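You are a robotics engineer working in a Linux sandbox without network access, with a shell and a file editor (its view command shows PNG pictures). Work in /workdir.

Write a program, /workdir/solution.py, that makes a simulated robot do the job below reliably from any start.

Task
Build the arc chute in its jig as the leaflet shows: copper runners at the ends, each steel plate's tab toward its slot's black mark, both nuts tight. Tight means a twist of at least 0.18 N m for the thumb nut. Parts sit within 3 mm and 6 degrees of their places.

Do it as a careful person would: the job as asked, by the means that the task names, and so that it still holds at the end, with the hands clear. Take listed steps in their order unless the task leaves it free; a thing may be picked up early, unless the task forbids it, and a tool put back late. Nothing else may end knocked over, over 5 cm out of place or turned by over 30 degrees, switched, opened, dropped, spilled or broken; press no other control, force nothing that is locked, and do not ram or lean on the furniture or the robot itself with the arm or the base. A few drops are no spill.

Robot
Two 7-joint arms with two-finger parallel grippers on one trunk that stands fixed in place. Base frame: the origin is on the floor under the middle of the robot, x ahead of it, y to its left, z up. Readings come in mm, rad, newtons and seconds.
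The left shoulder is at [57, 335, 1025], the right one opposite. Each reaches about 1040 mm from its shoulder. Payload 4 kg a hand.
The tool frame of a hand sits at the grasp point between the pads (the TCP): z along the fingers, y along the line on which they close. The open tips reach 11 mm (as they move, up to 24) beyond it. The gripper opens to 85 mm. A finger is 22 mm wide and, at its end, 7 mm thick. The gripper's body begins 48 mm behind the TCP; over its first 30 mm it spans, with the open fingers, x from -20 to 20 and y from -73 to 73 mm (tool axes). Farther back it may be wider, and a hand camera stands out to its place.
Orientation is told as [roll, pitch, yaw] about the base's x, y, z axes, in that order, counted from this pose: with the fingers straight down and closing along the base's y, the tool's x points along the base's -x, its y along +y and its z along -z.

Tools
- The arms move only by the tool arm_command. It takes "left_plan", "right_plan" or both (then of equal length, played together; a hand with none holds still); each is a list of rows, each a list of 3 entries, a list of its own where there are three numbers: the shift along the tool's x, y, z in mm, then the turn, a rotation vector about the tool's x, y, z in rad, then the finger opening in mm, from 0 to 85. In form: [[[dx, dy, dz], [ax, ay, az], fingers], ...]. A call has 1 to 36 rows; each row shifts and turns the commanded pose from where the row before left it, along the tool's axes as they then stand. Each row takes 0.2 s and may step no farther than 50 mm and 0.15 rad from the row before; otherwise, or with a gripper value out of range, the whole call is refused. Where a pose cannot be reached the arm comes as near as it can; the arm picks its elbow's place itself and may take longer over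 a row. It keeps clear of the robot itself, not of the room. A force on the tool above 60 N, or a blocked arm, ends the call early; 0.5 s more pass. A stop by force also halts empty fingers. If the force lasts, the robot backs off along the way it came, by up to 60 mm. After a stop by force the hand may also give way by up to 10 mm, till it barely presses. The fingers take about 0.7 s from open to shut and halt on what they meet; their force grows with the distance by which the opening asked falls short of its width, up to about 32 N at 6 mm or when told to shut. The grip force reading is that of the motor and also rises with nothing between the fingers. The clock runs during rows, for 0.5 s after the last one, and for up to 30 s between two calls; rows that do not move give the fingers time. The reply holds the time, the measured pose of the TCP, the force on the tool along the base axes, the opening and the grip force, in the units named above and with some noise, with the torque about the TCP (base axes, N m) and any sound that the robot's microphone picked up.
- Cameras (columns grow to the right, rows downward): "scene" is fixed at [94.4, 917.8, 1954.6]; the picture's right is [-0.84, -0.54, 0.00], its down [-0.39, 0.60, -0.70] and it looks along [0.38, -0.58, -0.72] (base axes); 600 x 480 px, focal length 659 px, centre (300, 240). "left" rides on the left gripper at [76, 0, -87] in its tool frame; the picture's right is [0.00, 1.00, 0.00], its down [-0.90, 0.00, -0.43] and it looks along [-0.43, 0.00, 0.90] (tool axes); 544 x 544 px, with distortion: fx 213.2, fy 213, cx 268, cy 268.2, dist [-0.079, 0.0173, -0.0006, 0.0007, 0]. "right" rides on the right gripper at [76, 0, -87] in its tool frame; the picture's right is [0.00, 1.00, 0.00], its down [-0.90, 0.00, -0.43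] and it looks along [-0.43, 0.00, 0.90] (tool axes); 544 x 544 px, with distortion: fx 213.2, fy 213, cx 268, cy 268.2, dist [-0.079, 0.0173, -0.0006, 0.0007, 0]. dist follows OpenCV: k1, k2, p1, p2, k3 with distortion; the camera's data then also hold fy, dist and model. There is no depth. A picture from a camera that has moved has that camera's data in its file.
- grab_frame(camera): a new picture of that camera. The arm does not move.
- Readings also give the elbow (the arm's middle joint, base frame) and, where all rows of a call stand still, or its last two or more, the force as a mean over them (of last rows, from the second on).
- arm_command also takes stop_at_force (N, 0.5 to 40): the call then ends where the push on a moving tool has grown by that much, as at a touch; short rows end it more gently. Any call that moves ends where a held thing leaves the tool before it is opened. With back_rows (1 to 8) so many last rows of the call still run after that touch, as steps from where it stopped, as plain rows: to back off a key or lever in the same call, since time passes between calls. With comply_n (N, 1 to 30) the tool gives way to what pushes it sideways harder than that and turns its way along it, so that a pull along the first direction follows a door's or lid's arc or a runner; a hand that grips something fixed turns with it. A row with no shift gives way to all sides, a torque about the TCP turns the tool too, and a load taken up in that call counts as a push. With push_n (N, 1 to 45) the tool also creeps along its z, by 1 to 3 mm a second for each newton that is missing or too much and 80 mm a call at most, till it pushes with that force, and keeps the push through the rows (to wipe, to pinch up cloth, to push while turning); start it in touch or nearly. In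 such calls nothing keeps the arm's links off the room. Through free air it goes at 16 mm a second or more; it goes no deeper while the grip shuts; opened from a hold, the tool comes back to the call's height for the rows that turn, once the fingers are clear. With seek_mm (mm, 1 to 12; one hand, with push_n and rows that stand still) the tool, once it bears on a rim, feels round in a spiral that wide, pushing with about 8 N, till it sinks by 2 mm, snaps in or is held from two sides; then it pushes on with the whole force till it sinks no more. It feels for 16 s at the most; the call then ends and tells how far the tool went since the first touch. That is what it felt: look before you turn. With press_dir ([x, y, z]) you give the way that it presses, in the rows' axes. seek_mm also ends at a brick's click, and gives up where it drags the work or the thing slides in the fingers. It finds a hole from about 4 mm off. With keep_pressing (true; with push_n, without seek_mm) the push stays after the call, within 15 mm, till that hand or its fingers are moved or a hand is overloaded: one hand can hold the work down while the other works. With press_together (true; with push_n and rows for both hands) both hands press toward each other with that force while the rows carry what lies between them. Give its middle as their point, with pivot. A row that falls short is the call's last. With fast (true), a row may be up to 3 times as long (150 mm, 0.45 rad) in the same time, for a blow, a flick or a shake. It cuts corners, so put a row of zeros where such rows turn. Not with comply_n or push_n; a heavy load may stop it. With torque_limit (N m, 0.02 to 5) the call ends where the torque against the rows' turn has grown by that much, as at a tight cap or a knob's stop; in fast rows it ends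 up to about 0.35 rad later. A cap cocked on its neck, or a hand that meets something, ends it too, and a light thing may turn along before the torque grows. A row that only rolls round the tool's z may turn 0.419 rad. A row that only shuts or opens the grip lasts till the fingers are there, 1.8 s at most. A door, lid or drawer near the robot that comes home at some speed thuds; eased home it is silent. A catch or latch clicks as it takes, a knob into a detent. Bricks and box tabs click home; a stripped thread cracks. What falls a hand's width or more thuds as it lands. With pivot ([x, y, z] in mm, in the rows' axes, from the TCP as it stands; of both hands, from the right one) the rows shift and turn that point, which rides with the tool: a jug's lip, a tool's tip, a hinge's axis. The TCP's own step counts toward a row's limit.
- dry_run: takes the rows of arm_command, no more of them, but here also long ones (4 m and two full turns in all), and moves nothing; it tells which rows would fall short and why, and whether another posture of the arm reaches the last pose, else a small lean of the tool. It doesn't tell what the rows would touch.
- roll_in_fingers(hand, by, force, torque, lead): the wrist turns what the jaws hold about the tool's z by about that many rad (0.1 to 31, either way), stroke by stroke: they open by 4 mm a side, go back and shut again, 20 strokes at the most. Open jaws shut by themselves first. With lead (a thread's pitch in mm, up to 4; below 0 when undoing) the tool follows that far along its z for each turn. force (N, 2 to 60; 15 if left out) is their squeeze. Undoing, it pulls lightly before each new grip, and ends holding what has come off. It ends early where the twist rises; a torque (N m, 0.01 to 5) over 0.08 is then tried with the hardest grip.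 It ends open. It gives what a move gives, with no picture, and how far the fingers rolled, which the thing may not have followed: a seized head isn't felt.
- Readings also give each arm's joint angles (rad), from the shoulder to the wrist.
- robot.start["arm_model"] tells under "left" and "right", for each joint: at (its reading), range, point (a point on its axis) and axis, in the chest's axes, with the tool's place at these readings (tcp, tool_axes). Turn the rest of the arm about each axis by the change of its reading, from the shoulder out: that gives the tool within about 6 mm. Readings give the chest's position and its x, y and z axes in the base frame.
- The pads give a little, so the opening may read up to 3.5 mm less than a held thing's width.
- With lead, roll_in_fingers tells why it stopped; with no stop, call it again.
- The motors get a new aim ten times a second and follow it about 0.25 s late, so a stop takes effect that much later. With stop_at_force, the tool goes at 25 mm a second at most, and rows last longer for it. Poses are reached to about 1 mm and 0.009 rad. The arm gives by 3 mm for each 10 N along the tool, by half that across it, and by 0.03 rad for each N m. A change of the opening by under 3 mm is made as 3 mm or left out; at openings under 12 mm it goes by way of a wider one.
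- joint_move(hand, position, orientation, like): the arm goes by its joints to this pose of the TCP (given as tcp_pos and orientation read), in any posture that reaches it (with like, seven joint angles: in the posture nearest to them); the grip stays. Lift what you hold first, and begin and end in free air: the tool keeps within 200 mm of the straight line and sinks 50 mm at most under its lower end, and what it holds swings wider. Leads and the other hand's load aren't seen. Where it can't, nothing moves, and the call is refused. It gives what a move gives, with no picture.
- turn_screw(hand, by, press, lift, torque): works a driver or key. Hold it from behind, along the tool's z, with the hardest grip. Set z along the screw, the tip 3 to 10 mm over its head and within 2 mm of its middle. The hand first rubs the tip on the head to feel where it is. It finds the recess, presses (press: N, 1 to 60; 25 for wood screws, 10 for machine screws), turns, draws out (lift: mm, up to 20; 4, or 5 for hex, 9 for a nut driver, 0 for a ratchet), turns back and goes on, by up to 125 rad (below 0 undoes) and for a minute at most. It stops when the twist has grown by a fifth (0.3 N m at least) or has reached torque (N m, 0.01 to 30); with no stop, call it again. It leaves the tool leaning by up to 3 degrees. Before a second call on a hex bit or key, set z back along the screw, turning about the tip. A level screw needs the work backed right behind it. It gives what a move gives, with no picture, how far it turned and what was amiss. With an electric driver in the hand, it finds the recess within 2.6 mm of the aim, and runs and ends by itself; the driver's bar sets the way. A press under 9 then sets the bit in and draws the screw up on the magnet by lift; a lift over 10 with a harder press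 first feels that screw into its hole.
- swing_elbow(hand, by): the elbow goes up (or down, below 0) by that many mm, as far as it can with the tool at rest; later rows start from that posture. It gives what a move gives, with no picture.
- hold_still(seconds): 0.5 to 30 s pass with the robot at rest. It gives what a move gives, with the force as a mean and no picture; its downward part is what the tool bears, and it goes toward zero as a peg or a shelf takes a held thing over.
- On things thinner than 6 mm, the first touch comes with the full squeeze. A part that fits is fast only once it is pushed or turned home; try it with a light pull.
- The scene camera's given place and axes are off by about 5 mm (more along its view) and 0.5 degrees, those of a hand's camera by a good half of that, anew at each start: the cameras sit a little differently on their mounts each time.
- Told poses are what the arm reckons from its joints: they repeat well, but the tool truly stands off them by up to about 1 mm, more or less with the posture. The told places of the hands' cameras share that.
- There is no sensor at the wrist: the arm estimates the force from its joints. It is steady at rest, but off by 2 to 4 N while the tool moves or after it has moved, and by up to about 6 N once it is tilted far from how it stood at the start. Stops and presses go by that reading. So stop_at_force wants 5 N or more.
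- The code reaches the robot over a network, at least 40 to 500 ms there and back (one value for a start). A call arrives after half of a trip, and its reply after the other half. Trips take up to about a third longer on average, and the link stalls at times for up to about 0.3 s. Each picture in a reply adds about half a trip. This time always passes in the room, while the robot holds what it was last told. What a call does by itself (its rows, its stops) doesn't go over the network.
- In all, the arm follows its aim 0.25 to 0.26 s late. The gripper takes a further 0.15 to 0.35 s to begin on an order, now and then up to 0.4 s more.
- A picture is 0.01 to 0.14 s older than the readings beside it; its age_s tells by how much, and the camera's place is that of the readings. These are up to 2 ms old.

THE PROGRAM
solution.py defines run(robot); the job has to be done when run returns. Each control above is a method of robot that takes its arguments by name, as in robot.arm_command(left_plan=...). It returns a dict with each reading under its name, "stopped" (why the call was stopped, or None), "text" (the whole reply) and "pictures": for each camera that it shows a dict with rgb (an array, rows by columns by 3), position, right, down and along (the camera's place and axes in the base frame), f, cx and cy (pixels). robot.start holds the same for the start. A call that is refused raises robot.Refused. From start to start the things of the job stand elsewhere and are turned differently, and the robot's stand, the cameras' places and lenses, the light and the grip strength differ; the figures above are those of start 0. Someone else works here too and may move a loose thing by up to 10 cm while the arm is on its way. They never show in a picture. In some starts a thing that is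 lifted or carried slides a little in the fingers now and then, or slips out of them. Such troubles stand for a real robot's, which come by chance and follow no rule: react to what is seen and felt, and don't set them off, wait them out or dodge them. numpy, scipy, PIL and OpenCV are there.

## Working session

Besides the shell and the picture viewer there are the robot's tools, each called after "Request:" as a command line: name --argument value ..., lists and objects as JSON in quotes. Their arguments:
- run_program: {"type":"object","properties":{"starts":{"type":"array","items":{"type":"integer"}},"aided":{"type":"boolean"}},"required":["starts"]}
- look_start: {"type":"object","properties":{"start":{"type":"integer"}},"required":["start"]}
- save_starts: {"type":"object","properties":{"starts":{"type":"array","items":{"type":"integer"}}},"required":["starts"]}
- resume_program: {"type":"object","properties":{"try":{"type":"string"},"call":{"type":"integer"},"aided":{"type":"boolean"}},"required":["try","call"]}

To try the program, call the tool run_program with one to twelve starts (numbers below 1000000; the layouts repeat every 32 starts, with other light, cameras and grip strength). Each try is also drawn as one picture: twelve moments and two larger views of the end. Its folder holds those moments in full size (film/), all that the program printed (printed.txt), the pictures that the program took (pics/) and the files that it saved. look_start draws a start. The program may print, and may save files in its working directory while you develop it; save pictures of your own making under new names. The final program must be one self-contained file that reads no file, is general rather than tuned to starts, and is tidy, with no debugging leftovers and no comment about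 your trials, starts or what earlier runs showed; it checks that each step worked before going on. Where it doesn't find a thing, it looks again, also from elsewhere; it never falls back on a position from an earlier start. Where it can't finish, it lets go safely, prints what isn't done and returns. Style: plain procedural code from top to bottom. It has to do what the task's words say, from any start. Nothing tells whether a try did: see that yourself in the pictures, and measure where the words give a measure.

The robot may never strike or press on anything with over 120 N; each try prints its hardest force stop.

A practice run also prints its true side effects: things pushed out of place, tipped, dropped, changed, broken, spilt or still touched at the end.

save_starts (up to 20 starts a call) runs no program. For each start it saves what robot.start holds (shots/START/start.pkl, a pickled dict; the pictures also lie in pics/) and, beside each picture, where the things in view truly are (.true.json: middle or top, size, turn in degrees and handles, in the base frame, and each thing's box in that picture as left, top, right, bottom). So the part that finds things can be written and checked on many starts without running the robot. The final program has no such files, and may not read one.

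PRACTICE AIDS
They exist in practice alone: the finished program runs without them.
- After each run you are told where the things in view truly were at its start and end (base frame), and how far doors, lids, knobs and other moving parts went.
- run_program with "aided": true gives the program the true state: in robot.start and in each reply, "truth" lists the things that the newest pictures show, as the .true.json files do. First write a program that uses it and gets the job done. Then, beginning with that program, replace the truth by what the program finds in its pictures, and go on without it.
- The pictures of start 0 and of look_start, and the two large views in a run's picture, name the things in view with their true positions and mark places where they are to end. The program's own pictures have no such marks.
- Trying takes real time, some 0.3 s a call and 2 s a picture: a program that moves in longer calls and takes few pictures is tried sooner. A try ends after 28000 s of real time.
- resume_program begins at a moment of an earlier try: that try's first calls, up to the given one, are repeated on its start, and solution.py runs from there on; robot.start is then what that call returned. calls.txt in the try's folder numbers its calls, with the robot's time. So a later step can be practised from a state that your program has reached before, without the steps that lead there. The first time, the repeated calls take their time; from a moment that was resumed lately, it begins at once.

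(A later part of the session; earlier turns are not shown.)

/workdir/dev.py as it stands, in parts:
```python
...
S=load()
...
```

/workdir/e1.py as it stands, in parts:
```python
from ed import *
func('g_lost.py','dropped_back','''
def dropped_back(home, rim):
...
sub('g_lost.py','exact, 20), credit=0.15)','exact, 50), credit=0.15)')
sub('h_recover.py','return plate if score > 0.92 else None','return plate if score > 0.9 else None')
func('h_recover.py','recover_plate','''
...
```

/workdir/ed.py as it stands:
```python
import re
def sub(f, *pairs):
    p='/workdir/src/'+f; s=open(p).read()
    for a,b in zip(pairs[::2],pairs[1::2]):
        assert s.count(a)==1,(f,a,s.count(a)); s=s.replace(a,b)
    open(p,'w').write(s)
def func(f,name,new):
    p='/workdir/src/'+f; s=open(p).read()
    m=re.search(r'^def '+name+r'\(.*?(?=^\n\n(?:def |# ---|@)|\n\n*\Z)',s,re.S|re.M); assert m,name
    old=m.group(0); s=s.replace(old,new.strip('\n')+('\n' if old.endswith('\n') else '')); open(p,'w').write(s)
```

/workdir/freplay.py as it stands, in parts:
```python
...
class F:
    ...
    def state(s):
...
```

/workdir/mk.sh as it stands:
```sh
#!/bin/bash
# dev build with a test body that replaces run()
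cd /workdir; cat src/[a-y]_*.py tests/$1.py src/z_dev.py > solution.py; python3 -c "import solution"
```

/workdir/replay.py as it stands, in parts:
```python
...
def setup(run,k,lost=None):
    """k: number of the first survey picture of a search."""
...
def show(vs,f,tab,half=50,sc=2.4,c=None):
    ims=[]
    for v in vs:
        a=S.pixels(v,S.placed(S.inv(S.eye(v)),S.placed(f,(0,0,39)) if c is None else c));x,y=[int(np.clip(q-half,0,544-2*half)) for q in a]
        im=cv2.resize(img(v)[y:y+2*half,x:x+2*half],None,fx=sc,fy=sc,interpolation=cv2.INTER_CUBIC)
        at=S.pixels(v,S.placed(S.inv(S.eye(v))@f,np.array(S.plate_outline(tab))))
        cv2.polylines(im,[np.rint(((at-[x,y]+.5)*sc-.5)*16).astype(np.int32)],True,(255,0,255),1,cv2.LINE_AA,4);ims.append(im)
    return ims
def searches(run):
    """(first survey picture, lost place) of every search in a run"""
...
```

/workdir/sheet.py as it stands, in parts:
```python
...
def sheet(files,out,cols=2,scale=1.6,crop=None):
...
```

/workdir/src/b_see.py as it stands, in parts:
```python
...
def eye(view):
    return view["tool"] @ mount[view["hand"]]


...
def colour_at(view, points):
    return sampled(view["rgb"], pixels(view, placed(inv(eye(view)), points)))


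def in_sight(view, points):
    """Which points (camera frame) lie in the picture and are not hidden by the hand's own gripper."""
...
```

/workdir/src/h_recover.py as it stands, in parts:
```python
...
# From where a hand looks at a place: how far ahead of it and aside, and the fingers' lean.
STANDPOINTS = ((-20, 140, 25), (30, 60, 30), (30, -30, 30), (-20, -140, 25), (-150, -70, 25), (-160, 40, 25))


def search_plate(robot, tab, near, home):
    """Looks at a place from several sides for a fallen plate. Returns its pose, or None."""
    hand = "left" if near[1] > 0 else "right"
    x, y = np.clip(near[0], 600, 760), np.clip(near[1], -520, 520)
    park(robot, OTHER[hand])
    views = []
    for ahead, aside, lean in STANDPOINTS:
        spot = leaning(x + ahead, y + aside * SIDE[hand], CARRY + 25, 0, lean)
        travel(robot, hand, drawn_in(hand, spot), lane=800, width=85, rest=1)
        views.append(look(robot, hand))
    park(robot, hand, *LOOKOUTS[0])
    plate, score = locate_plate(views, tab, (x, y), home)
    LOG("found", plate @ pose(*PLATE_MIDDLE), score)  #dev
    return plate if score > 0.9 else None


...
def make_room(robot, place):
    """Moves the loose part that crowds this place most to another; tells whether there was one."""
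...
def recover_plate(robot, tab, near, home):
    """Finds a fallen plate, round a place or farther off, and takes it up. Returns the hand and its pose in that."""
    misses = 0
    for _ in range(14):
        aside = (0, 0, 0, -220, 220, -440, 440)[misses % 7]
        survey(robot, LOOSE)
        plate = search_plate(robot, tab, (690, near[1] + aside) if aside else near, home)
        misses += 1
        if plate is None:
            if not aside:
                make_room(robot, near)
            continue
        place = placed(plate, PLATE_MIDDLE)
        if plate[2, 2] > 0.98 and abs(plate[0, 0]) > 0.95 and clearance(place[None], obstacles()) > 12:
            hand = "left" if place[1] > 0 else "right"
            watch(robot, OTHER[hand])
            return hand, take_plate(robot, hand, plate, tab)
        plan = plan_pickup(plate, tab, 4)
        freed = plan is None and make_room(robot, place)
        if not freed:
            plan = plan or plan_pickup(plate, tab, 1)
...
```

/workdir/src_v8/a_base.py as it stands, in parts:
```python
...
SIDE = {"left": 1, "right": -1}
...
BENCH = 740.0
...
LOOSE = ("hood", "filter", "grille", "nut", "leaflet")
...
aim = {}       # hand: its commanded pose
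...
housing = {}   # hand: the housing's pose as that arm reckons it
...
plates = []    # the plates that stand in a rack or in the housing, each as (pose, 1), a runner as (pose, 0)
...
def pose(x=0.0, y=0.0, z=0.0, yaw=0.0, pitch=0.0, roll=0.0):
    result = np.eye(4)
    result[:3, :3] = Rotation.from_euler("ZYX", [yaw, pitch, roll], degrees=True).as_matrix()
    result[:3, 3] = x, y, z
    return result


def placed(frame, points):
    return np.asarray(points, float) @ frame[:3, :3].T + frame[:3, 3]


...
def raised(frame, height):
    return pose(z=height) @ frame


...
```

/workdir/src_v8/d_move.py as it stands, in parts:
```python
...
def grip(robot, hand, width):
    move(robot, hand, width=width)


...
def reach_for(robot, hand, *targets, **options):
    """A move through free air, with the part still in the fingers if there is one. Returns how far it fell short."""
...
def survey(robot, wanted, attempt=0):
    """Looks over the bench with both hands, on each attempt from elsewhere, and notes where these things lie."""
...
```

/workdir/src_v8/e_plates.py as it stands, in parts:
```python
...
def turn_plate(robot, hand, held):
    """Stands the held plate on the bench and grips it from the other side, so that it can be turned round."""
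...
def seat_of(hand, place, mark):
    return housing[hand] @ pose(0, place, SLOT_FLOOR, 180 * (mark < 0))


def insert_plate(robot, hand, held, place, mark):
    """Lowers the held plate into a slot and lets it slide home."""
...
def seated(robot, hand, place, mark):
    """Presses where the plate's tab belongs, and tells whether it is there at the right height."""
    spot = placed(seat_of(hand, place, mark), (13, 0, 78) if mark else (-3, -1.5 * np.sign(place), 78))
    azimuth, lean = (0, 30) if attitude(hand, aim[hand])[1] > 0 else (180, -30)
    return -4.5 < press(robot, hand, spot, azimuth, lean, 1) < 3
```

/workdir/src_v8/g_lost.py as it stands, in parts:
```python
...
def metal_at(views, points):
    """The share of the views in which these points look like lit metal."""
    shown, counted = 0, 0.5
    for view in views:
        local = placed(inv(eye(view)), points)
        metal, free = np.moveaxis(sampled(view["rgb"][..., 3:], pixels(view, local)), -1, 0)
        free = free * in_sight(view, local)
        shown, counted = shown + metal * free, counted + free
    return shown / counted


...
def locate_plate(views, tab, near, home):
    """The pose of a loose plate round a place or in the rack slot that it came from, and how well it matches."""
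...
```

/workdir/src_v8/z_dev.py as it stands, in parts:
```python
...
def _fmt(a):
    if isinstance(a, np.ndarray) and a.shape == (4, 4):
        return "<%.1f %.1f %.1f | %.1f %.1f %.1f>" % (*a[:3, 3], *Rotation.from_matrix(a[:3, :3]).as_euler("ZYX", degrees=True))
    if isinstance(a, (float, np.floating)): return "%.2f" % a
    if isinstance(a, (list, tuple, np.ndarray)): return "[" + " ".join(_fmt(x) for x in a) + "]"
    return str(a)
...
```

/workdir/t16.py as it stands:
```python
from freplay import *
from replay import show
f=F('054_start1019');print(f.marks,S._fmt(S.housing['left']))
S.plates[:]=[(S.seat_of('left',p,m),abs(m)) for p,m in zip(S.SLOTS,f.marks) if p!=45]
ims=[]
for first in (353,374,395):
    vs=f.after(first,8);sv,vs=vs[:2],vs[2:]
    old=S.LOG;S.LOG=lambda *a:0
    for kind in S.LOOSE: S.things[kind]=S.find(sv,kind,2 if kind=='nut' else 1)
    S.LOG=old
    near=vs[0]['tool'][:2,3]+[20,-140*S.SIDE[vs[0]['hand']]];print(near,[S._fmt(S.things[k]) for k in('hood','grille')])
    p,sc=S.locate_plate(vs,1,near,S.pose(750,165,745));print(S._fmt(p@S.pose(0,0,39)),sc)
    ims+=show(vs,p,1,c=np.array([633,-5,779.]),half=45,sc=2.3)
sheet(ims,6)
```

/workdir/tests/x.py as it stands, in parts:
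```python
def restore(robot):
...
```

```bash
cd /workdir; python3 - <<'E'
from ed import *
sub('g_lost.py','''    for view in views:
        step = colour_at(view, points + 1.2 * outward) - colour_at(view, points - 1.2 * outward)
        score += np.tanh(norm(step[..., :3], axis=2) / 40).mean(axis=1) / len(views)
    lowest = points[..., 2].min(axis=1) - BENCH
    return score - 0.002 * lowest + 0.05 * np.minimum(lowest, 0)
''','''    edges, counted = np.zeros(points.shape[:2]), 0
    for view in views:
        step = colour_at(view, points + 1.2 * outward) - colour_at(view, points - 1.2 * outward)
        seen = in_sight(view, placed(inv(eye(view)), points))
        edges, counted = edges + seen * np.tanh(norm(step[..., :3], axis=2) / 40), counted + seen
    lowest = points[..., 2].min(axis=1) - BENCH
    return score + (edges / np.maximum(counted, 3)).mean(axis=1) - 0.002 * lowest + 0.05 * np.minimum(lowest, 0)
''')
E
python3 t16.py | grep -v "^\["
cat > t18.py <<'E'
from replay import *
import time
S._F['echo']=0
runs=sorted(d[5:] for d in glob.glob('runs/0[34][0-9]_start*') if int(d[5:8]) in (32,39,40,41,45))
jobs=[(r,)+s for r in runs for s in searches(r)]
part=int(sys.argv[1])
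for n,(run,k,lost,old,oldscore) in enumerate(jobs):
    if n%2!=part: continue
    try: vs,odd=setup(run,k,lost)
    except Exception as e: print(run,k,'skip',repr(e)[:40]);continue
    if 'search_plate' not in vs[0]['where'] or not odd: print(run,k,'skip');continue
    near=vs[1]['tool'][:2,3]-[30,60*S.SIDE[vs[1]['hand']]]
    t=min(odd,key=lambda t:np.hypot(*(np.array(t['centre'][:2])-near)));c=np.array(t['centre']);tab=int('plate' in t['name'])
    sh=round(S.housing['left'][1,3]/50)*50;slots=np.r_[sh+280+S.RACK_SLOTS,sh-280+S.RACK_SLOTS]
    home=S.pose(750,slots[np.argmin(abs(slots-c[1]))],745)
    p,sc=S.locate_plate(vs,tab,near,home)
    print(run,k,tab,c,t['tilt'],'old %.0f %.2f new %.0f %.2f'%(np.linalg.norm(old-c),oldscore,np.linalg.norm(S.placed(p,(0,0,39))-c),sc),flush=True)
E
(OMP_NUM_THREADS=1 python3 t18.py 0 > v/t18_0.txt 2>&1 & OMP_NUM_THREADS=1 python3 t18.py 1 > v/t18_1.txt 2>&1; wait); cat v/t18_[01].txt | wc -l
```

```text
# located [0.68 0.70 0.70 0.68 0.92 0.70]
<634.2 -4.8 779.3 | -0.6 0.6 0.0> 0.9177593927261083
# located [0.67 0.71 0.70 0.70 0.91 0.85]
<633.5 -4.6 779.9 | -0.1 -0.2 0.8> 0.9134284207293349
# located [0.69 0.70 0.74 0.71 0.91 0.73]
<634.0 -5.3 779.3 | 0.0 -0.5 -0.6> 0.9116240135336242
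Still running in the background as job /tmp/bash_jobs.1000/b7b2b1929087 (pid 5582).
```

```bash
cd /workdir; cat v/t18_[01].txt | wc -l; cat v/t18_[01].txt | awk '{print}' | cut -c5-110 | head -70
```

```text
84
start100 15 1 [628.  18. 741.] 90 old 1 1.79 new 1 1.83
start100 34 1 [ 741. -214.  767.] 90 old 1 1.20 new 1 1.36
start102 13 1 [796. 186. 765.] 98 old 2 1.02 new 2 1.17
start102 35 1 [ 656. -113.  751.] 84 old 3 1.79 new 3 1.80
start102 52 1 [ 658. -106.  752.] 84 old 2 1.73 new 3 1.78
start102 69 1 [658. -93. 753.] 90 old 2 1.78 new 2 1.80
start103 26 1 [ 655. -539.  741.] 90 old 0 1.81 new 0 1.81
start104 10 0 [ 723. -166.  741.] 90 old 1 1.71 new 1 1.71
start104 26 0 [ 724. -166.  741.] 90 old 1 1.72 new 1 1.71
start104 42 0 [ 723. -166.  741.] 90 old 1 1.73 new 1 1.73
start104 58 0 [ 722. -165.  741.] 90 old 1 1.72 new 1 1.73
start104 74 0 [ 719. -166.  741.] 90 old 1 1.72 new 1 1.73
start104 90 0 [ 718. -166.  741.] 90 old 1 1.72 new 1 1.73
start104 106 0 [ 716. -165.  741.] 90 old 1 1.72 new 1 1.72
start105 20 1 [584. 421. 741.] 90 old 1 1.78 new 1 1.79
start105 41 1 [600. 422. 741.] 90 old 1 1.79 new 1 1.79
start105 61 1 [ 643. -458.  741.] 90 old 0 1.79 new 0 1.79
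start110 19 0 [599. -91. 741.] 90 old 0 1.72 new 1 1.77
start114 12 1 [702. 238. 745.] 85 old 0 1.84 new 0 1.84
start118 23 1 [651. 461. 741.] 90 old 1 1.81 new 1 1.82
start118 45 1 [661.  10. 752.] 73 old 1 1.75 new 1 1.81
start118 63 1 [662.  12. 752.] 73 old 1 1.81 new 1 1.81
start118 79 1 [644.  90. 741.] 90 old 1 1.78 new 1 1.83
start121 13 1 [659. -22. 741.] 90 old 1 1.80 new 1 1.84
start121 29 1 [658. -17. 741.] 90 old 1 1.84 new 0 1.84
start121 47 1 [660.  46. 746.] 90 old 2 1.85 new 2 1.85
start121 63 1 [661.  41. 746.] 90 old 1 1.81 new 1 1.84
start121 84 1 [ 667. -163.  750.] 97 old 1 1.77 new 1 1.83
start122 20 1 [671. 190. 741.] 90 old 0 1.84 new 0 1.84
start122 40 1 [627. 423. 741.] 90 old 1 1.81 new 0 1.82
start122 58 1 [ 619. -336.  741.] 90 old 1 1.83 new 0 1.84
start123 30 1 [ 703. -187.  749.] 90 old 1 1.66 new 0 1.67
start123 46 1 [ 697. -184.  749.] 90 old 1 1.78 new 1 1.79
start123 62 1 [654. -12. 747.] 100 old 1 1.80 new 1 1.81
start123 80 1 [656. -14. 745.] 91 old 2 1.77 new 2 1.80
start123 98 1 [662. -14. 746.] 91 old 1 1.81 new 0 1.81
start123 114 1 [594.  80. 741.] 90 old 1 1.76 new 1 1.78
start124 25 1 [663. 460. 741.] 90 old 1 1.78 new 1 1.82
start124 42 1 [ 657. -512.  741.] 90 old 0 1.81 new 0 1.81
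start125 12 0 [653. 113. 741.] 90 old 2 1.71 new 2 1.76
start125 28 0 [656. 109. 741.] 90 old 1 1.71 new 1 1.70
start125 47 1 [552. 219. 741.] 90 old 2 1.77 new 2 1.84
start100 24 1 [682. 179. 741.] 90 old 1 1.84 new 1 1.84
start100 42 1 [ 606. -420.  741.] 90 old 1 1.83 new 1 1.83
start102 21 1 [654. 467. 741.] 90 old 1 1.75 new 1 1.81
start102 43 1 [ 595. -548.  741.] 90 old 2 1.81 new 2 1.82
start102 60 1 [ 595. -548.  741.] 90 old 1 1.81 new 2 1.82
start103 18 1 [ 758. -214.  767.] 90 old 1 1.17 new 1 1.33
start103 35 1 [655. -34. 752.] 91 old 2 1.81 new 1 1.81
start104 18 0 [ 724. -166.  741.] 90 old 1 1.73 new 1 1.73
start104 34 0 [ 723. -166.  741.] 90 old 1 1.72 new 1 1.73
start104 50 0 [ 722. -165.  741.] 90 old 1 1.72 new 1 1.72
start104 66 0 [ 723. -165.  741.] 90 old 1 1.72 new 1 1.72
start104 82 0 [ 719. -165.  741.] 90 old 1 1.73 new 1 1.74
start104 98 0 [ 717. -165.  741.] 90 old 1 1.72 new 1 1.73
start105 12 1 [580.  55. 741.] 90 old 1 1.74 new 1 1.79
start105 33 1 [529. 128. 762.] 90 old 2 1.07 new 2 1.09
start105 53 1 [ 657. -279.  762.] 90 old 1 1.04 new 1 1.06
start110 11 0 [600. -92. 741.] 90 old 2 1.19 new 1 1.49
start110 27 0 [ 583. -453.  741.] 90 old 1 1.74 new 1 1.77
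start118 15 1 [821. 229. 762.] 90 old 2 1.11 new 17 1.07
start118 33 1 [639. 132. 741.] 90 old 1 1.81 new 1 1.83
start118 55 1 [661.  10. 752.] 73 old 1 1.81 new 1 1.82
start118 71 1 [662.  12. 752.] 73 old 1 1.77 new 1 1.79
start119 11 0 [677. 440. 741.] 90 old 3 1.62 new 3 1.64
start121 21 1 [659. -19. 741.] 90 old 1 1.84 new 1 1.84
start121 37 1 [646. -53. 741.] 90 old 0 1.79 new 0 1.84
start121 55 1 [661.  47. 746.] 90 old 1 1.81 new 1 1.83
start121 71 1 [642.   7. 741.] 90 old 1 1.75 new 1 1.82
start122 12 1 [754. 214. 784.] 0 old 1 1.18 new 1 1.32
```

```bash
cd /workdir; cat v/t18_[01].txt | wc -l; cat v/t18_[01].txt | grep -c skip; tail -n1 v/t18_[01].txt; cat v/t18_[01].txt | grep -v skip | awk '$(NF-1)>5 || $(NF-4)>5 || $NF<1.0' | cut -c1-110
```

```text
248
0
==> v/t18_0.txt <==
045_start138 86 1 [ 746. -184.  784.] 4 old 1 1.13 new 2 1.28

==> v/t18_1.txt <==
045_start138 96 1 [ 699. -232.  765.] 97 old 1 1.40 new 1 1.40
040_start127 90 1 [631. 233. 784.] 36 old 199 0.81 new 199 0.82
041_start129 167 1 [ 789. -229.  781.] 63 old 19 0.79 new 19 0.91
041_start129 185 1 [ 789. -229.  781.] 63 old 30 0.78 new 7 0.91
041_start129 201 1 [ 789. -229.  781.] 63 old 208 0.68 new 1 1.26
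041_start129 217 1 [ 789. -229.  781.] 63 old 386 0.70 new 519 0.73
041_start129 233 1 [ 789. -229.  781.] 63 old 16 0.77 new 2 0.94
041_start129 249 1 [ 789. -229.  781.] 63 old 351 0.55 new 18 0.88
041_start131 11 0 [717. 344. 785.] 51 old 58 0.84 new 2 0.85
041_start131 183 1 [527. 339. 749.] 90 old 490 0.67 new 488 0.69
041_start131 201 1 [527. 339. 749.] 90 old 488 0.69 new 476 0.70
041_start131 217 1 [527. 339. 749.] 90 old 369 0.69 new 357 0.73
041_start131 251 1 [539. -36. 749.] 90 old 427 0.54 new 431 0.59
041_start133 11 0 [740. 348. 784.] 4 old 102 0.89 new 3 1.09
041_start134 76 1 [ 742. -312.  765.] 90 old 3 0.98 new 4 0.98
040_start118 15 1 [821. 229. 762.] 90 old 2 1.11 new 17 1.07
040_start127 100 1 [782. 356. 762.] 90 old 5 1.18 new 7 1.09
041_start129 177 1 [ 789. -229.  781.] 63 old 9 0.78 new 4 0.88
041_start129 193 1 [ 789. -229.  781.] 63 old 393 0.54 new 21 0.90
041_start129 209 1 [ 789. -229.  781.] 63 old 389 0.61 new 12 0.79
041_start129 225 1 [ 789. -229.  781.] 63 old 21 0.77 new 2 0.95
041_start129 241 1 [ 789. -229.  781.] 63 old 22 0.81 new 0 0.97
041_start129 257 1 [ 789. -229.  781.] 63 old 207 0.71 new 1 1.27
041_start130 19 0 [754. 345. 784.] 2 old 163 1.01 new 2 1.19
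041_start131 37 0 [698. 344. 764.] 97 old 242 0.83 new 2 1.22
041_start131 193 1 [527. 339. 749.] 90 old 487 0.72 new 485 0.71
041_start131 209 1 [527. 339. 749.] 90 old 700 0.72 new 723 0.76
041_start131 225 1 [527. 339. 749.] 90 old 787 0.64 new 844 0.69
041_start131 243 1 [539. -36. 749.] 90 old 455 0.54 new 434 0.59
041_start131 259 1 [539. -36. 749.] 90 old 455 0.54 new 455 0.53
045_start136 19 0 [752. 348. 784.] 4 old 2 0.94 new 2 0.94
045_start136 40 1 [624. 296. 785.] 27 old 3 0.92 new 1 0.94
```

```bash
cd /workdir; python3 - <<'E'
from ed import *
sub('h_recover.py','''(-150, -70, 25), (-160, 40, 25))
''','''(-150, -70, 25), (-160, 40, 25))
# Where a fallen plate is sought in turn: at which x (None: where it was lost), and how far to the side of that place.
SWEEP = ((None, 0), (620, 0), (None, 0), (620, 0), (740, 0),
         (620, -220), (620, 220), (740, -220), (740, 220), (660, -440), (660, 440))
''','''    for _ in range(14):
        aside = (0, 0, 0, -220, 220, -440, 440)[misses % 7]
        survey(robot, LOOSE)
        plate = search_plate(robot, tab, (690, near[1] + aside) if aside else near, home)
        misses += 1
        if plate is None:
            if not aside:
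                make_room(robot, near)
            continue
''','''    for _ in range(20):
        x, aside = SWEEP[misses % len(SWEEP)]
        spot = np.array([x or near[0], near[1] + aside, BENCH])
        survey(robot, LOOSE)
        plate = search_plate(robot, tab, spot, home)
        misses += 1
        if plate is None:
            if misses > 1 and not aside:
                make_room(robot, spot)
            continue
''')
E
python3 - <<'E'
from freplay import *
f=F('054_start1019')
S.plates[:]=[(S.seat_of('left',p,m),abs(m)) for p,m in zip(S.SLOTS,f.marks) if p!=45]
open('tests/x.py','w').write(f.state()+'''
def run(robot):
    restore(robot)
    hand, held = recover_plate(robot, 1, np.array([731, -7, 0.]), pose(750, 165, 745))
    print("got", hand, _fmt(held))
    if held[0, 0] < 0:
        held = turn_plate(robot, hand, held)
    insert_plate(robot, hand, held, 45, 1)
    grip(robot, hand, 6)
    reach_for(robot, hand, raised(aim[hand], 32), step=15)
    print(seated(robot, hand, 45, 1))
''')
E
./mk.sh x; tail -n2 v/t18_[01].txt
```

```text
==> v/t18_0.txt <==
045_start139 21 1 [622. 298. 741.] 90 old 1 1.84 new 1 1.84
045_start139 42 1 [651. 318. 762.] 90 old 2 1.31 new 2 1.31

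==> v/t18_1.txt <==
045_start139 13 1 [708. 217. 776.] 62 old 2 1.37 new 2 1.35
045_start139 31 1 [754. 260. 784.] 4 old 1 1.11 new 1 1.08
```

Request:
resume_program --try "054_start1019" --call 302

```text
start 1019: the program ran to its end; ended at 756 s after 1 calls; force stops 0; side effects: none; picture: runs/056_start1019/film.png
truly, at the start (base frame, mm): arc runner middle [750.0, 295.0, 784.0], turned -90.0 degrees; splitter plate middle [750.0, 273.0, 784.0], turned -90.0 degrees; splitter plate middle [750.0, 251.0, 784.0], turned -90.0 degrees; splitter plate middle [750.0, 231.0, 784.0], turned -90.0 degrees; splitter plate middle [750.0, 209.0, 784.0], turned -90.0 degrees; splitter plate middle [750.0, 187.0, 784.0], turned -90.0 degrees; splitter plate middle [750.0, 165.0, 784.0], turned -90.0 degrees; splitter plate middle [750.0, -263.0, 784.0], turned -90.0 degrees; splitter plate middle [750.0, -285.0, 784.0], turned -90.0 degrees; splitter plate middle [750.0, -307.0, 784.0], turned -90.0 degrees; splitter plate middle [750.0, -331.0, 784.0], turned -90.0 degrees; splitter plate middle [750.0, -351.0, 784.0], turned -90.0 degrees; splitter plate middle [750.0, -375.0, 784.0], turned -90.0 degrees; arc runner middle [750.0, -395.0, 784.0], turned -90.0 degrees; chute hood middle [601.0, 138.0, 759.0], turned -97.0 degrees; flame filter middle [579.0, -428.0, 744.0], turned 130.0 degrees
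truly, at the end (base frame, mm): arc runner middle [726.0, 14.0, 791.0], turned -90.0 degrees; splitter plate middle [726.0, -96.0, 791.0], turned 90.0 degrees; splitter plate middle [726.0, -76.0, 791.0], turned 90.0 degrees; splitter plate middle [725.0, -56.0, 791.0], turned 90.0 degrees; splitter plate middle [726.0, -35.0, 791.0], turned 90.0 degrees; splitter plate middle [726.0, -16.0, 791.0], turned 90.0 degrees; splitter plate middle [726.0, 4.0, 791.0], turned 90.0 degrees; splitter plate middle [725.0, -105.0, 791.0], turned -90.0 degrees; splitter plate middle [725.0, -86.0, 791.0], turned -90.0 degrees; splitter plate middle [725.0, -65.0, 791.0], turned -90.0 degrees; splitter plate middle [725.0, -45.0, 791.0], turned -90.0 degrees; splitter plate middle [725.0, -25.0, 791.0], turned -90.0 degrees; splitter plate middle [633.0, -5.0, 779.0], turned -90.0 degrees; arc runner middle [726.0, -116.0, 791.0], turned -90.0 degrees; chute hood middle [601.0, 138.0, 759.0], turned -97.0 degrees; flame filter middle [579.0, -428.0, 744.0], turned 130.0 degrees
ution.py", line 468, in check_hold
    raise Lost(hand)
<run_path>.Lost: a part left the right hand
```

```bash
cd /workdir; sed -i 's/^    restore(robot)$/    restore(robot); holding.update(left=False, right=False)/' tests/x.py; tail -12 tests/x.py | cut -c1-120; ./mk.sh x; cat v/t18_[01].txt | grep "^045_start1\(39\|4\)" | awk '$(NF-1)>5 || $(NF-4)>5 || $NF<1.0' | cut -c1-110
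```

```text
    plates[:] = [(np.array(p), t) for p, t in [([[1.0, 0.001, 0.0, 726.514], [-0.001, 1.0, 0.0, -114.205], [0.0, 0.0, 1.

def run(robot):
    restore(robot); holding.update(left=False, right=False)
    hand, held = recover_plate(robot, 1, np.array([731, -7, 0.]), pose(750, 165, 745))
    print("got", hand, _fmt(held))
    if held[0, 0] < 0:
        held = turn_plate(robot, hand, held)
    insert_plate(robot, hand, held, 45, 1)
    grip(robot, hand, 6)
    reach_for(robot, hand, raised(aim[hand], 32), step=15)
    print(seated(robot, hand, 45, 1))
045_start142 20 1 [709. 206. 772.] 67 old 10 0.74 new 16 0.79
045_start142 60 1 [ 579. -211.  776.] 164 old 172 0.65 new 12 0.74
045_start143 31 1 [742. 182. 765.] 90 old 2 0.92 new 94 1.02
045_start141 59 1 [ 802. -186.  764.] 97 old 2 0.92 new 2 0.93
045_start142 30 1 [710. 222. 773.] 67 old 2 0.94 new 8 0.86
045_start143 21 1 [735. 182. 765.] 90 old 133 0.82 new 134 0.82
```

Request:
resume_program --try "054_start1019" --call 302

```text
start 1019: the program ran to its end; ended at 845 s after 38 calls; force stops 0; side effects: none; picture: runs/057_start1019/film.png
truly, at the start (base frame, mm): arc runner middle [750.0, 295.0, 784.0], turned -90.0 degrees; splitter plate middle [750.0, 273.0, 784.0], turned -90.0 degrees; splitter plate middle [750.0, 251.0, 784.0], turned -90.0 degrees; splitter plate middle [750.0, 231.0, 784.0], turned -90.0 degrees; splitter plate middle [750.0, 209.0, 784.0], turned -90.0 degrees; splitter plate middle [750.0, 187.0, 784.0], turned -90.0 degrees; splitter plate middle [750.0, 165.0, 784.0], turned -90.0 degrees; splitter plate middle [750.0, -263.0, 784.0], turned -90.0 degrees; splitter plate middle [750.0, -285.0, 784.0], turned -90.0 degrees; splitter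 plate middle [750.0, -307.0, 784.0], turned -90.0 degrees; splitter plate middle [750.0, -331.0, 784.0], turned -90.0 degrees; splitter plate middle [750.0, -351.0, 784.0], turned -90.0 degrees; splitter plate middle [750.0, -375.0, 784.0], turned -90.0 degrees; arc runner middle [750.0, -395.0, 784.0], turned -90.0 degrees; chute hood middle [601.0, 138.0, 759.0], turned -97.0 degrees; flame filter middle [579.0, -428.0, 744.0], turned 130.0 degrees
truly, at the end (base frame, mm): arc runner middle [726.0, 14.0, 791.0], turned -90.0 degrees; splitter plate middle [726.0, -96.0, 791.0], turned 90.0 degrees; splitter plate middle [726.0, -76.0, 791.0], turned 90.0 degrees; splitter plate middle [725.0, -56.0, 791.0], turned 90.0 degrees; splitter plate middle [726.0, -35.0, 791.0], turned 90.0 degrees; splitter plate middle [726.0, -16.0, 791.0], turned 90.0 degrees; splitter plate middle [726.0, 4.0, 791.0], turned 90.0 degrees; splitter plate middle [725.0, -105.0, 791.0], turned -90.0 degrees; splitter plate middle [725.0, -86.0, 791.0], turned -90.0 degrees; splitter plate middle [725.0, -65.0, 791.0], turned -90.0 degrees; splitter plate middle [725.0, -45.0, 791.0], turned -90.0 degrees; splitter plate middle [725.0, -25.0, 791.0], turned -90.0 degrees; splitter plate middle [725.0, -5.0, 791.0], turned -90.0 degrees; arc runner middle [726.0, -116.0, 791.0], turned -90.0 degrees; chute hood middle [601.0, 138.0, 759.0], turned -97.0 degrees; flame filter middle [579.0, -428.0, 744.0], turned 130.0 degrees
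got right <-43.6 0.0 67.9 | 0.0 -29.6 180.0>
True
```

```bash
cd /workdir; cat > t19.py <<'E'
from replay import *
ims=[]
for run,k in (('045_start143',31),('045_start142',30)):
    vs,odd=setup(run,k);print([(t['centre'],t['tilt']) for t in odd])
    near=vs[1]['tool'][:2,3]-[30,60*S.SIDE[vs[1]['hand']]];c=np.array(odd[0]['centre'])
    sh=round(S.housing['left'][1,3]/50)*50;slots=np.r_[sh+280+S.RACK_SLOTS,sh-280+S.RACK_SLOTS]
    home=S.pose(750,slots[np.argmin(abs(slots-c[1]))],745)
    p,sc=S.locate_plate(vs,1,near,home);print(near,S._fmt(p@S.pose(0,0,39)),sc)
    ims+=show(vs,p,1,half=50,sc=2.1)
sheet(ims,6)
E
python3 t19.py; grep -A2 "located" runs/045_start143/log.txt | head -12 | cut -c1-120
```

```text
[([759.0, 272.0, 784.0], 4), ([742.0, 182.0, 765.0], 90)]
# located [0.85 0.69 0.70 0.74 1.02 0.99]
[644.7 190.3] <759.7 273.0 783.3 | 2.1 0.6 6.1> 1.021118264717103
[([710.0, 222.0, 773.0], 67)]
# located [0.60 0.64 0.76 0.79 0.68 0.86]
[637.5 210.5] <702.3 223.1 771.2 | -51.3 58.4 -48.9> 0.8628704084469276
# located [0.60 1.68 1.68 0.77 0.66 1.68]
# found <574.4 196.6 741.0 | 157.5 0.0 -90.0> 1.68
# pickup 31.70 [left <588.8 231.3 759.3 | -112.5 8.0 180.0> 51.00 0 [0.00 -0.00 -0.89] 44]
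--
# located [0.66 0.65 0.77 0.73 0.82 0.79]
# found <718.3 51.5 782.8 | -178.4 -25.8 -1.8> 0.82
# plan hood <600.0 145.0 740.0 | 30.0 0.0 0.0> 5.06 [left <0.0 0.0 0.0 | 0.0 0.0 0.0> 0 35 78.00 True]
--
# located [0.56 0.71 0.72 0.72 0.83 0.92]
# found <742.6 182.0 762.6 | -91.5 61.5 -90.6> 0.92
# pickup inf None
--
```

View /workdir/v/a.png

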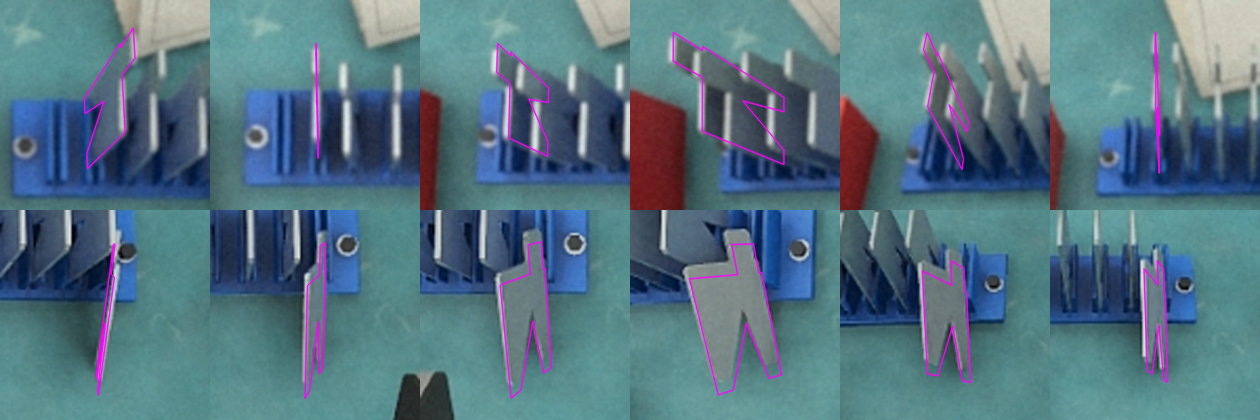

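```bash
cd /workdir; python3 - <<'E'
from ed import *
sub('h_recover.py','''for a fallen plate. Returns its pose, or None."""''','''for a fallen plate. Returns the likeliest pose and its score."""''',
'''    return plate if score > 0.9 else None
''','''    return plate, score
''','''        plate = search_plate(robot, tab, spot, home)
        misses += 1
        if plate is None:
''','''        plate, score = search_plate(robot, tab, spot, home)
        misses += 1
        if score < (0.9 if misses <= len(SWEEP) else 0.8):
''')
E
sed -n '/^def search_plate/,/^def plate_grips/p' src/h_recover.py | head -18; cat tests/all.py; rm -rf src_v9; cp -r src src_v9; ./mk.sh sab
```

```text
def search_plate(robot, tab, near, home):
    """Looks at a place from several sides for a fallen plate. Returns the likeliest pose and its score."""
    hand = "left" if near[1] > 0 else "right"
    x, y = np.clip(near[0], 600, 760), np.clip(near[1], -520, 520)
    park(robot, OTHER[hand])
    views = []
    for ahead, aside, lean in STANDPOINTS:
        spot = leaning(x + ahead, y + aside * SIDE[hand], CARRY + 25, 0, lean)
        travel(robot, hand, drawn_in(hand, spot), lane=800, width=85, rest=1)
        views.append(look(robot, hand))
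    park(robot, hand, *LOOKOUTS[0])
    plate, score = locate_plate(views, tab, (x, y), home)
    LOG("found", plate @ pose(*PLATE_MIDDLE), score)  #dev
    return plate, score


def plate_grips(plate, tab):
_fit, _bring, _tipping = fit_plate, bring, tipping
_rng, _seen = [], set()
def _dice(robot):
    if not _rng: _rng.append(np.random.default_rng(int(robot.start["pictures"]["scene"]["rgb"].sum()) + SEED))
    return _rng[0]
def fit_plate(robot, hand, plate, place, mark):
    r = _dice(robot); _F["lo"], _F["hi"] = 0, 4
    far = 30 + 100 + abs(plate[1, 3] - housing[hand][1, 3]) + abs(place) + 75
    _F["drop"] = None if r.random() > CHANCE else r.uniform(25, far)
    _fit(robot, hand, plate, place, mark)
    _F["drop"] = None
def bring(robot, kind, along):
    r = _dice(robot); _F["lo"], _F["hi"] = 20, 60
    _F["drop"] = r.uniform(25, 420) if (kind, along) not in _seen and r.random() < TOP else None
    _seen.add((kind, along))
    hand = _bring(robot, kind, along)
    _F["drop"] = None
    return hand
SEED, CHANCE, TOP = 0, 0.12, 0.5
```

Request:
run_program --starts '[137,139,144,145,146,147,148,149]' --aided true

```text
start 137: the program ran to its end; ended at 1483 s after 661 calls; force stops 0; side effects: none; picture: runs/058_start137/film.png
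truly, at the start (base frame, mm): arc runner middle [750.0, 345.0, 784.0], turned -90.0 degrees; splitter plate middle [750.0, 323.0, 784.0], turned -90.0 degrees; splitter plate middle [750.0, 301.0, 784.0], turned -90.0 degrees; splitter plate middle [750.0, 281.0, 784.0], turned -90.0 degrees; splitter plate middle [750.0, 259.0, 784.0], turned -90.0 degrees; splitter plate middle [750.0, 237.0, 784.0], turned -90.0 degrees; splitter plate middle [750.0, 215.0, 784.0], turned -90.0 degrees; splitter plate middle [750.0, -213.0, 784.0], turned -90.0 degrees; splitter plate middle [750.0, -235.0, 784.0], turned -90.0 degrees; splitter plate middle [750.0, -257.0, 784.0], turned -90.0 degrees; splitter plate middle [750.0, -281.0, 784.0], turned -90.0 degrees; splitter plate middle [750.0, -301.0, 784.0], turned -90.0 degrees; splitter plate middle [750.0, -325.0, 784.0], turned -90.0 degrees; arc runner middle [750.0, -345.0, 784.0], turned -90.0 degrees; chute hood middle [602.0, 214.0, 759.0], turned -94.0 degrees; flame filter middle [551.0, -287.0, 744.0], turned 64.0 degrees
truly, at the end (base frame, mm): chute hood middle [725.0, 0.0, 812.0], turned -90.0 degrees; flame filter middle [725.0, 0.0, 836.0], turned 90.0 degrees; vent grille middle [725.0, 0.0, 846.0], turned -90.0 degrees; thumb nut middle [626.0, 513.0, 748.0], turned -1.0 degrees; thumb nut middle [541.0, 0.0, 748.0], turned 108.0 degrees
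The arc chute is built and both nuts are tight.

start 139: the program ran to its end; ended at 1579 s after 650 calls; force stops 0; side effects: none; picture: runs/058_start139/film.png
truly, at the start (base frame, mm): arc runner middle [750.0, 345.0, 784.0], turned -90.0 degrees; splitter plate middle [750.0, 323.0, 784.0], turned -90.0 degrees; splitter plate middle [750.0, 301.0, 784.0], turned -90.0 degrees; splitter plate middle [750.0, 281.0, 784.0], turned -90.0 degrees; splitter plate middle [750.0, 259.0, 784.0], turned -90.0 degrees; splitter plate middle [750.0, 237.0, 784.0], turned -90.0 degrees; splitter plate middle [750.0, 215.0, 784.0], turned -90.0 degrees; splitter plate middle [750.0, -213.0, 784.0], turned -90.0 degrees; splitter plate middle [750.0, -235.0, 784.0], turned -90.0 degrees; splitter plate middle [750.0, -257.0, 784.0], turned -90.0 degrees; splitter plate middle [750.0, -281.0, 784.0], turned -90.0 degrees; splitter plate middle [750.0, -301.0, 784.0], turned -90.0 degrees; splitter plate middle [750.0, -325.0, 784.0], turned -90.0 degrees; arc runner middle [750.0, -345.0, 784.0], turned -90.0 degrees; chute hood middle [555.0, 149.0, 759.0], turned 116.0 degrees; flame filter middle [622.0, -308.0, 744.0], turned -59.0 degrees
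truly, at the end (base frame, mm): chute hood middle [726.0, -1.0, 812.0], turned 90.0 degrees; flame filter middle [725.0, 0.0, 836.0], turned 90.0 degrees; vent grille middle [725.0, 0.0, 846.0], turned 90.0 degrees; thumb nut middle [722.0, 421.0, 748.0], turned -21.0 degrees; thumb nut middle [645.0, -477.0, 748.0], turned 64.0 degrees
The arc chute is built and both nuts are tight.

start 144: the program ran to its end; ended at 1412 s after 598 calls; force stops 0; side effects: none; picture: runs/058_start144/film.png
truly, at the start (base frame, mm): arc runner middle [750.0, 295.0, 784.0], turned -90.0 degrees; splitter plate middle [750.0, 273.0, 784.0], turned -90.0 degrees; splitter plate middle [750.0, 251.0, 784.0], turned -90.0 degrees; splitter plate middle [750.0, 231.0, 784.0], turned -90.0 degrees; splitter plate middle [750.0, 209.0, 784.0], turned -90.0 degrees; splitter plate middle [750.0, 187.0, 784.0], turned -90.0 degrees; splitter plate middle [750.0, 165.0, 784.0], turned -90.0 degrees; splitter plate middle [750.0, -263.0, 784.0], turned -90.0 degrees; splitter plate middle [750.0, -285.0, 784.0], turned -90.0 degrees; splitter plate middle [750.0, -307.0, 784.0], turned -90.0 degrees; splitter plate middle [750.0, -331.0, 784.0], turned -90.0 degrees; splitter plate middle [750.0, -351.0, 784.0], turned -90.0 degrees; splitter plate middle [750.0, -375.0, 784.0], turned -90.0 degrees; arc runner middle [750.0, -395.0, 784.0], turned -90.0 degrees; chute hood middle [586.0, 170.0, 759.0], turned 172.0 degrees; flame filter middle [558.0, -386.0, 744.0], turned -111.0 degrees
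truly, at the end (base frame, mm): chute hood middle [725.0, -50.0, 812.0], turned -90.0 degrees; flame filter middle [726.0, -50.0, 836.0], turned -90.0 degrees; vent grille middle [726.0, -49.0, 846.0], turned -90.0 degrees; thumb nut middle [626.0, 440.0, 748.0], turned 92.0 degrees; thumb nut middle [624.0, -538.0, 748.0], turned -33.0 degrees
The arc chute is built and both nuts are tight.

start 145: the program ran to its end; ended at 1461 s after 640 calls; force stops 0; side effects: none; picture: runs/058_start145/film.png
truly, at the start (base frame, mm): arc runner middle [750.0, 245.0, 784.0], turned -90.0 degrees; splitter plate middle [750.0, 223.0, 784.0], turned -90.0 degrees; splitter plate middle [750.0, 201.0, 784.0], turned -90.0 degrees; splitter plate middle [750.0, 181.0, 784.0], turned -90.0 degrees; splitter plate middle [750.0, 159.0, 784.0], turned -90.0 degrees; splitter plate middle [750.0, 137.0, 784.0], turned -90.0 degrees; splitter plate middle [750.0, 115.0, 784.0], turned -90.0 degrees; splitter plate middle [750.0, -313.0, 784.0], turned -90.0 degrees; splitter plate middle [750.0, -335.0, 784.0], turned -90.0 degrees; splitter plate middle [750.0, -357.0, 784.0], turned -90.0 degrees; splitter plate middle [750.0, -381.0, 784.0], turned -90.0 degrees; splitter plate middle [750.0, -401.0, 784.0], turned -90.0 degrees; splitter plate middle [750.0, -425.0, 784.0], turned -90.0 degrees; arc runner middle [750.0, -445.0, 784.0], turned -90.0 degrees; chute hood middle [662.0, 213.0, 759.0], turned -93.0 degrees; flame filter middle [629.0, -339.0, 744.0], turned -98.0 degrees
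truly, at the end (base frame, mm): chute hood middle [726.0, -100.0, 812.0], turned -90.0 degrees; flame filter middle [726.0, -99.0, 836.0], turned -90.0 degrees; vent grille middle [725.0, -100.0, 846.0], turned -90.0 degrees; thumb nut middle [791.0, 343.0, 748.0], turned -69.0 degrees; thumb nut middle [616.0, -575.0, 748.0], turned 120.0 degrees
The arc chute is built and both nuts are tight.

start 146: the program ran to its end; ended at 973 s after 386 calls; force stops 0; side effects: none; picture: runs/058_start146/film.png
truly, at the start (base frame, mm): arc runner middle [750.0, 395.0, 784.0], turned -90.0 degrees; splitter plate middle [750.0, 373.0, 784.0], turned -90.0 degrees; splitter plate middle [750.0, 351.0, 784.0], turned -90.0 degrees; splitter plate middle [750.0, 331.0, 784.0], turned -90.0 degrees; splitter plate middle [750.0, 309.0, 784.0], turned -90.0 degrees; splitter plate middle [750.0, 287.0, 784.0], turned -90.0 degrees; splitter plate middle [750.0, 265.0, 784.0], turned -90.0 degrees; splitter plate middle [750.0, -163.0, 784.0], turned -90.0 degrees; splitter plate middle [750.0, -185.0, 784.0], turned -90.0 degrees; splitter plate middle [750.0, -207.0, 784.0], turned -90.0 degrees; splitter plate middle [750.0, -231.0, 784.0], turned -90.0 degrees; splitter plate middle [750.0, -251.0, 784.0], turned -90.0 degrees; splitter plate middle [750.0, -275.0, 784.0], turned -90.0 degrees; arc runner middle [750.0, -295.0, 784.0], turned -90.0 degrees; chute hood middle [566.0, 323.0, 759.0], turned 102.0 degrees; flame filter middle [631.0, -156.0, 744.0], turned 98.0 degrees
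truly, at the end (base frame, mm): arc runner middle [750.0, 395.0, 784.0], turned -90.0 degrees; splitter plate middle [750.0, 373.0, 784.0], turned -90.0 degrees; splitter plate middle [750.0, 351.0, 784.0], turned -90.0 degrees; splitter plate middle [750.0, 331.0, 784.0], turned -90.0 degrees; splitter plate middle [750.0, 309.0, 784.0], turned -90.0 degrees; splitter plate middle [750.0, 287.0, 784.0], turned -90.0 degrees; splitter plate middle [750.0, 265.0, 784.0], turned -90.0 degrees; splitter plate middle [750.0, -163.0, 784.0], turned -90.0 degrees; splitter plate middle [750.0, -185.0, 784.0], turned -90.0 degrees; splitter plate middle [750.0, -207.0, 784.0], turned -90.0 degrees; splitter plate middle [750.0, -231.0, 784.0], turned -90.0 degrees; splitter plate middle [750.0, -251.0, 784.0], turned -90.0 degrees; splitter plate middle [750.0, -275.0, 784.0], turned -90.0 degrees; arc runner middle [606.0, -206.0, 748.0], turned -172.0 degrees; chute hood middle [566.0, 323.0, 759.0], turned 102.0 degrees; flame filter middle [631.0, -156.0, 744.0], turned 98.0 degrees
Stopped because a plate kept slipping from the fingers. Not done: runners and plates, hood, filter, grille, nuts.

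start 147: the program ran to its end; ended at 2495 s after 903 calls; force stops 0; side effects: none; picture: runs/058_start147/film.png
truly, at the start (base frame, mm): arc runner middle [750.0, 345.0, 784.0], turned -90.0 degrees; splitter plate middle [750.0, 323.0, 784.0], turned -90.0 degrees; splitter plate middle [750.0, 301.0, 784.0], turned -90.0 degrees; splitter plate middle [750.0, 281.0, 784.0], turned -90.0 degrees; splitter plate middle [750.0, 259.0, 784.0], turned -90.0 degrees; splitter plate middle [750.0, 237.0, 784.0], turned -90.0 degrees; splitter plate middle [750.0, 215.0, 784.0], turned -90.0 degrees; splitter plate middle [750.0, -213.0, 784.0], turned -90.0 degrees; splitter plate middle [750.0, -235.0, 784.0], turned -90.0 degrees; splitter plate middle [750.0, -257.0, 784.0], turned -90.0 degrees; splitter plate middle [750.0, -281.0, 784.0], turned -90.0 degrees; splitter plate middle [750.0, -301.0, 784.0], turned -90.0 degrees; splitter plate middle [750.0, -325.0, 784.0], turned -90.0 degrees; arc runner middle [750.0, -345.0, 784.0], turned -90.0 degrees; chute hood middle [728.0, 483.0, 759.0], turned 152.0 degrees; flame filter middle [607.0, -278.0, 744.0], turned -44.0 degrees
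truly, at the end (base frame, mm): chute hood middle [726.0, 0.0, 812.0], turned 90.0 degrees; flame filter middle [725.0, 0.0, 836.0], turned 90.0 degrees; vent grille middle [725.0, -1.0, 846.0], turned -90.0 degrees; thumb nut middle [586.0, 432.0, 748.0], turned 95.0 degrees; thumb nut middle [662.0, -419.0, 748.0], turned 179.0 degrees
The arc chute is built and both nuts are tight.

start 148: the program ran to its end; ended at 1544 s after 669 calls; force stops 0; side effects: none; picture: runs/058_start148/film.png
truly, at the start (base frame, mm): arc runner middle [750.0, 345.0, 784.0], turned -90.0 degrees; splitter plate middle [750.0, 323.0, 784.0], turned -90.0 degrees; splitter plate middle [750.0, 301.0, 784.0], turned -90.0 degrees; splitter plate middle [750.0, 281.0, 784.0], turned -90.0 degrees; splitter plate middle [750.0, 259.0, 784.0], turned -90.0 degrees; splitter plate middle [750.0, 237.0, 784.0], turned -90.0 degrees; splitter plate middle [750.0, 215.0, 784.0], turned -90.0 degrees; splitter plate middle [750.0, -213.0, 784.0], turned -90.0 degrees; splitter plate middle [750.0, -235.0, 784.0], turned -90.0 degrees; splitter plate middle [750.0, -257.0, 784.0], turned -90.0 degrees; splitter plate middle [750.0, -281.0, 784.0], turned -90.0 degrees; splitter plate middle [750.0, -301.0, 784.0], turned -90.0 degrees; splitter plate middle [750.0, -325.0, 784.0], turned -90.0 degrees; arc runner middle [750.0, -345.0, 784.0], turned -90.0 degrees; chute hood middle [590.0, 158.0, 759.0], turned -68.0 degrees; flame filter middle [672.0, -244.0, 744.0], turned 88.0 degrees
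truly, at the end (base frame, mm): chute hood middle [726.0, 0.0, 812.0], turned -90.0 degrees; flame filter middle [725.0, 0.0, 836.0], turned 90.0 degrees; vent grille middle [725.0, 0.0, 846.0], turned 90.0 degrees; thumb nut middle [545.0, 290.0, 748.0], turned -83.0 degrees; thumb nut middle [672.0, -448.0, 748.0], turned 69.0 degrees
The arc chute is built and both nuts are tight.

start 149: the program ran to its end; ended at 1671 s after 675 calls; force stops 0; side effects: none; picture: runs/058_start149/film.png
truly, at the start (base frame, mm): arc runner middle [750.0, 345.0, 784.0], turned -90.0 degrees; splitter plate middle [750.0, 323.0, 784.0], turned -90.0 degrees; splitter plate middle [750.0, 301.0, 784.0], turned -90.0 degrees; splitter plate middle [750.0, 281.0, 784.0], turned -90.0 degrees; splitter plate middle [750.0, 259.0, 784.0], turned -90.0 degrees; splitter plate middle [750.0, 237.0, 784.0], turned -90.0 degrees; splitter plate middle [750.0, 215.0, 784.0], turned -90.0 degrees; splitter plate middle [750.0, -213.0, 784.0], turned -90.0 degrees; splitter plate middle [750.0, -235.0, 784.0], turned -90.0 degrees; splitter plate middle [750.0, -257.0, 784.0], turned -90.0 degrees; splitter plate middle [750.0, -281.0, 784.0], turned -90.0 degrees; splitter plate middle [750.0, -301.0, 784.0], turned -90.0 degrees; splitter plate middle [750.0, -325.0, 784.0], turned -90.0 degrees; arc runner middle [750.0, -345.0, 784.0], turned -90.0 degrees; chute hood middle [599.0, 261.0, 759.0], turned -78.0 degrees; flame filter middle [636.0, -270.0, 744.0], turned -56.0 degrees
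truly, at the end (base frame, mm): chute hood middle [726.0, 0.0, 812.0], turned -90.0 degrees; flame filter middle [725.0, 0.0, 836.0], turned 90.0 degrees; vent grille middle [725.0, 0.0, 846.0], turned 90.0 degrees; thumb nut middle [562.0, 429.0, 748.0], turned -42.0 degrees; thumb nut middle [788.0, -418.0, 748.0], turned 105.0 degrees
The arc chute is built and both nuts are tight.
```

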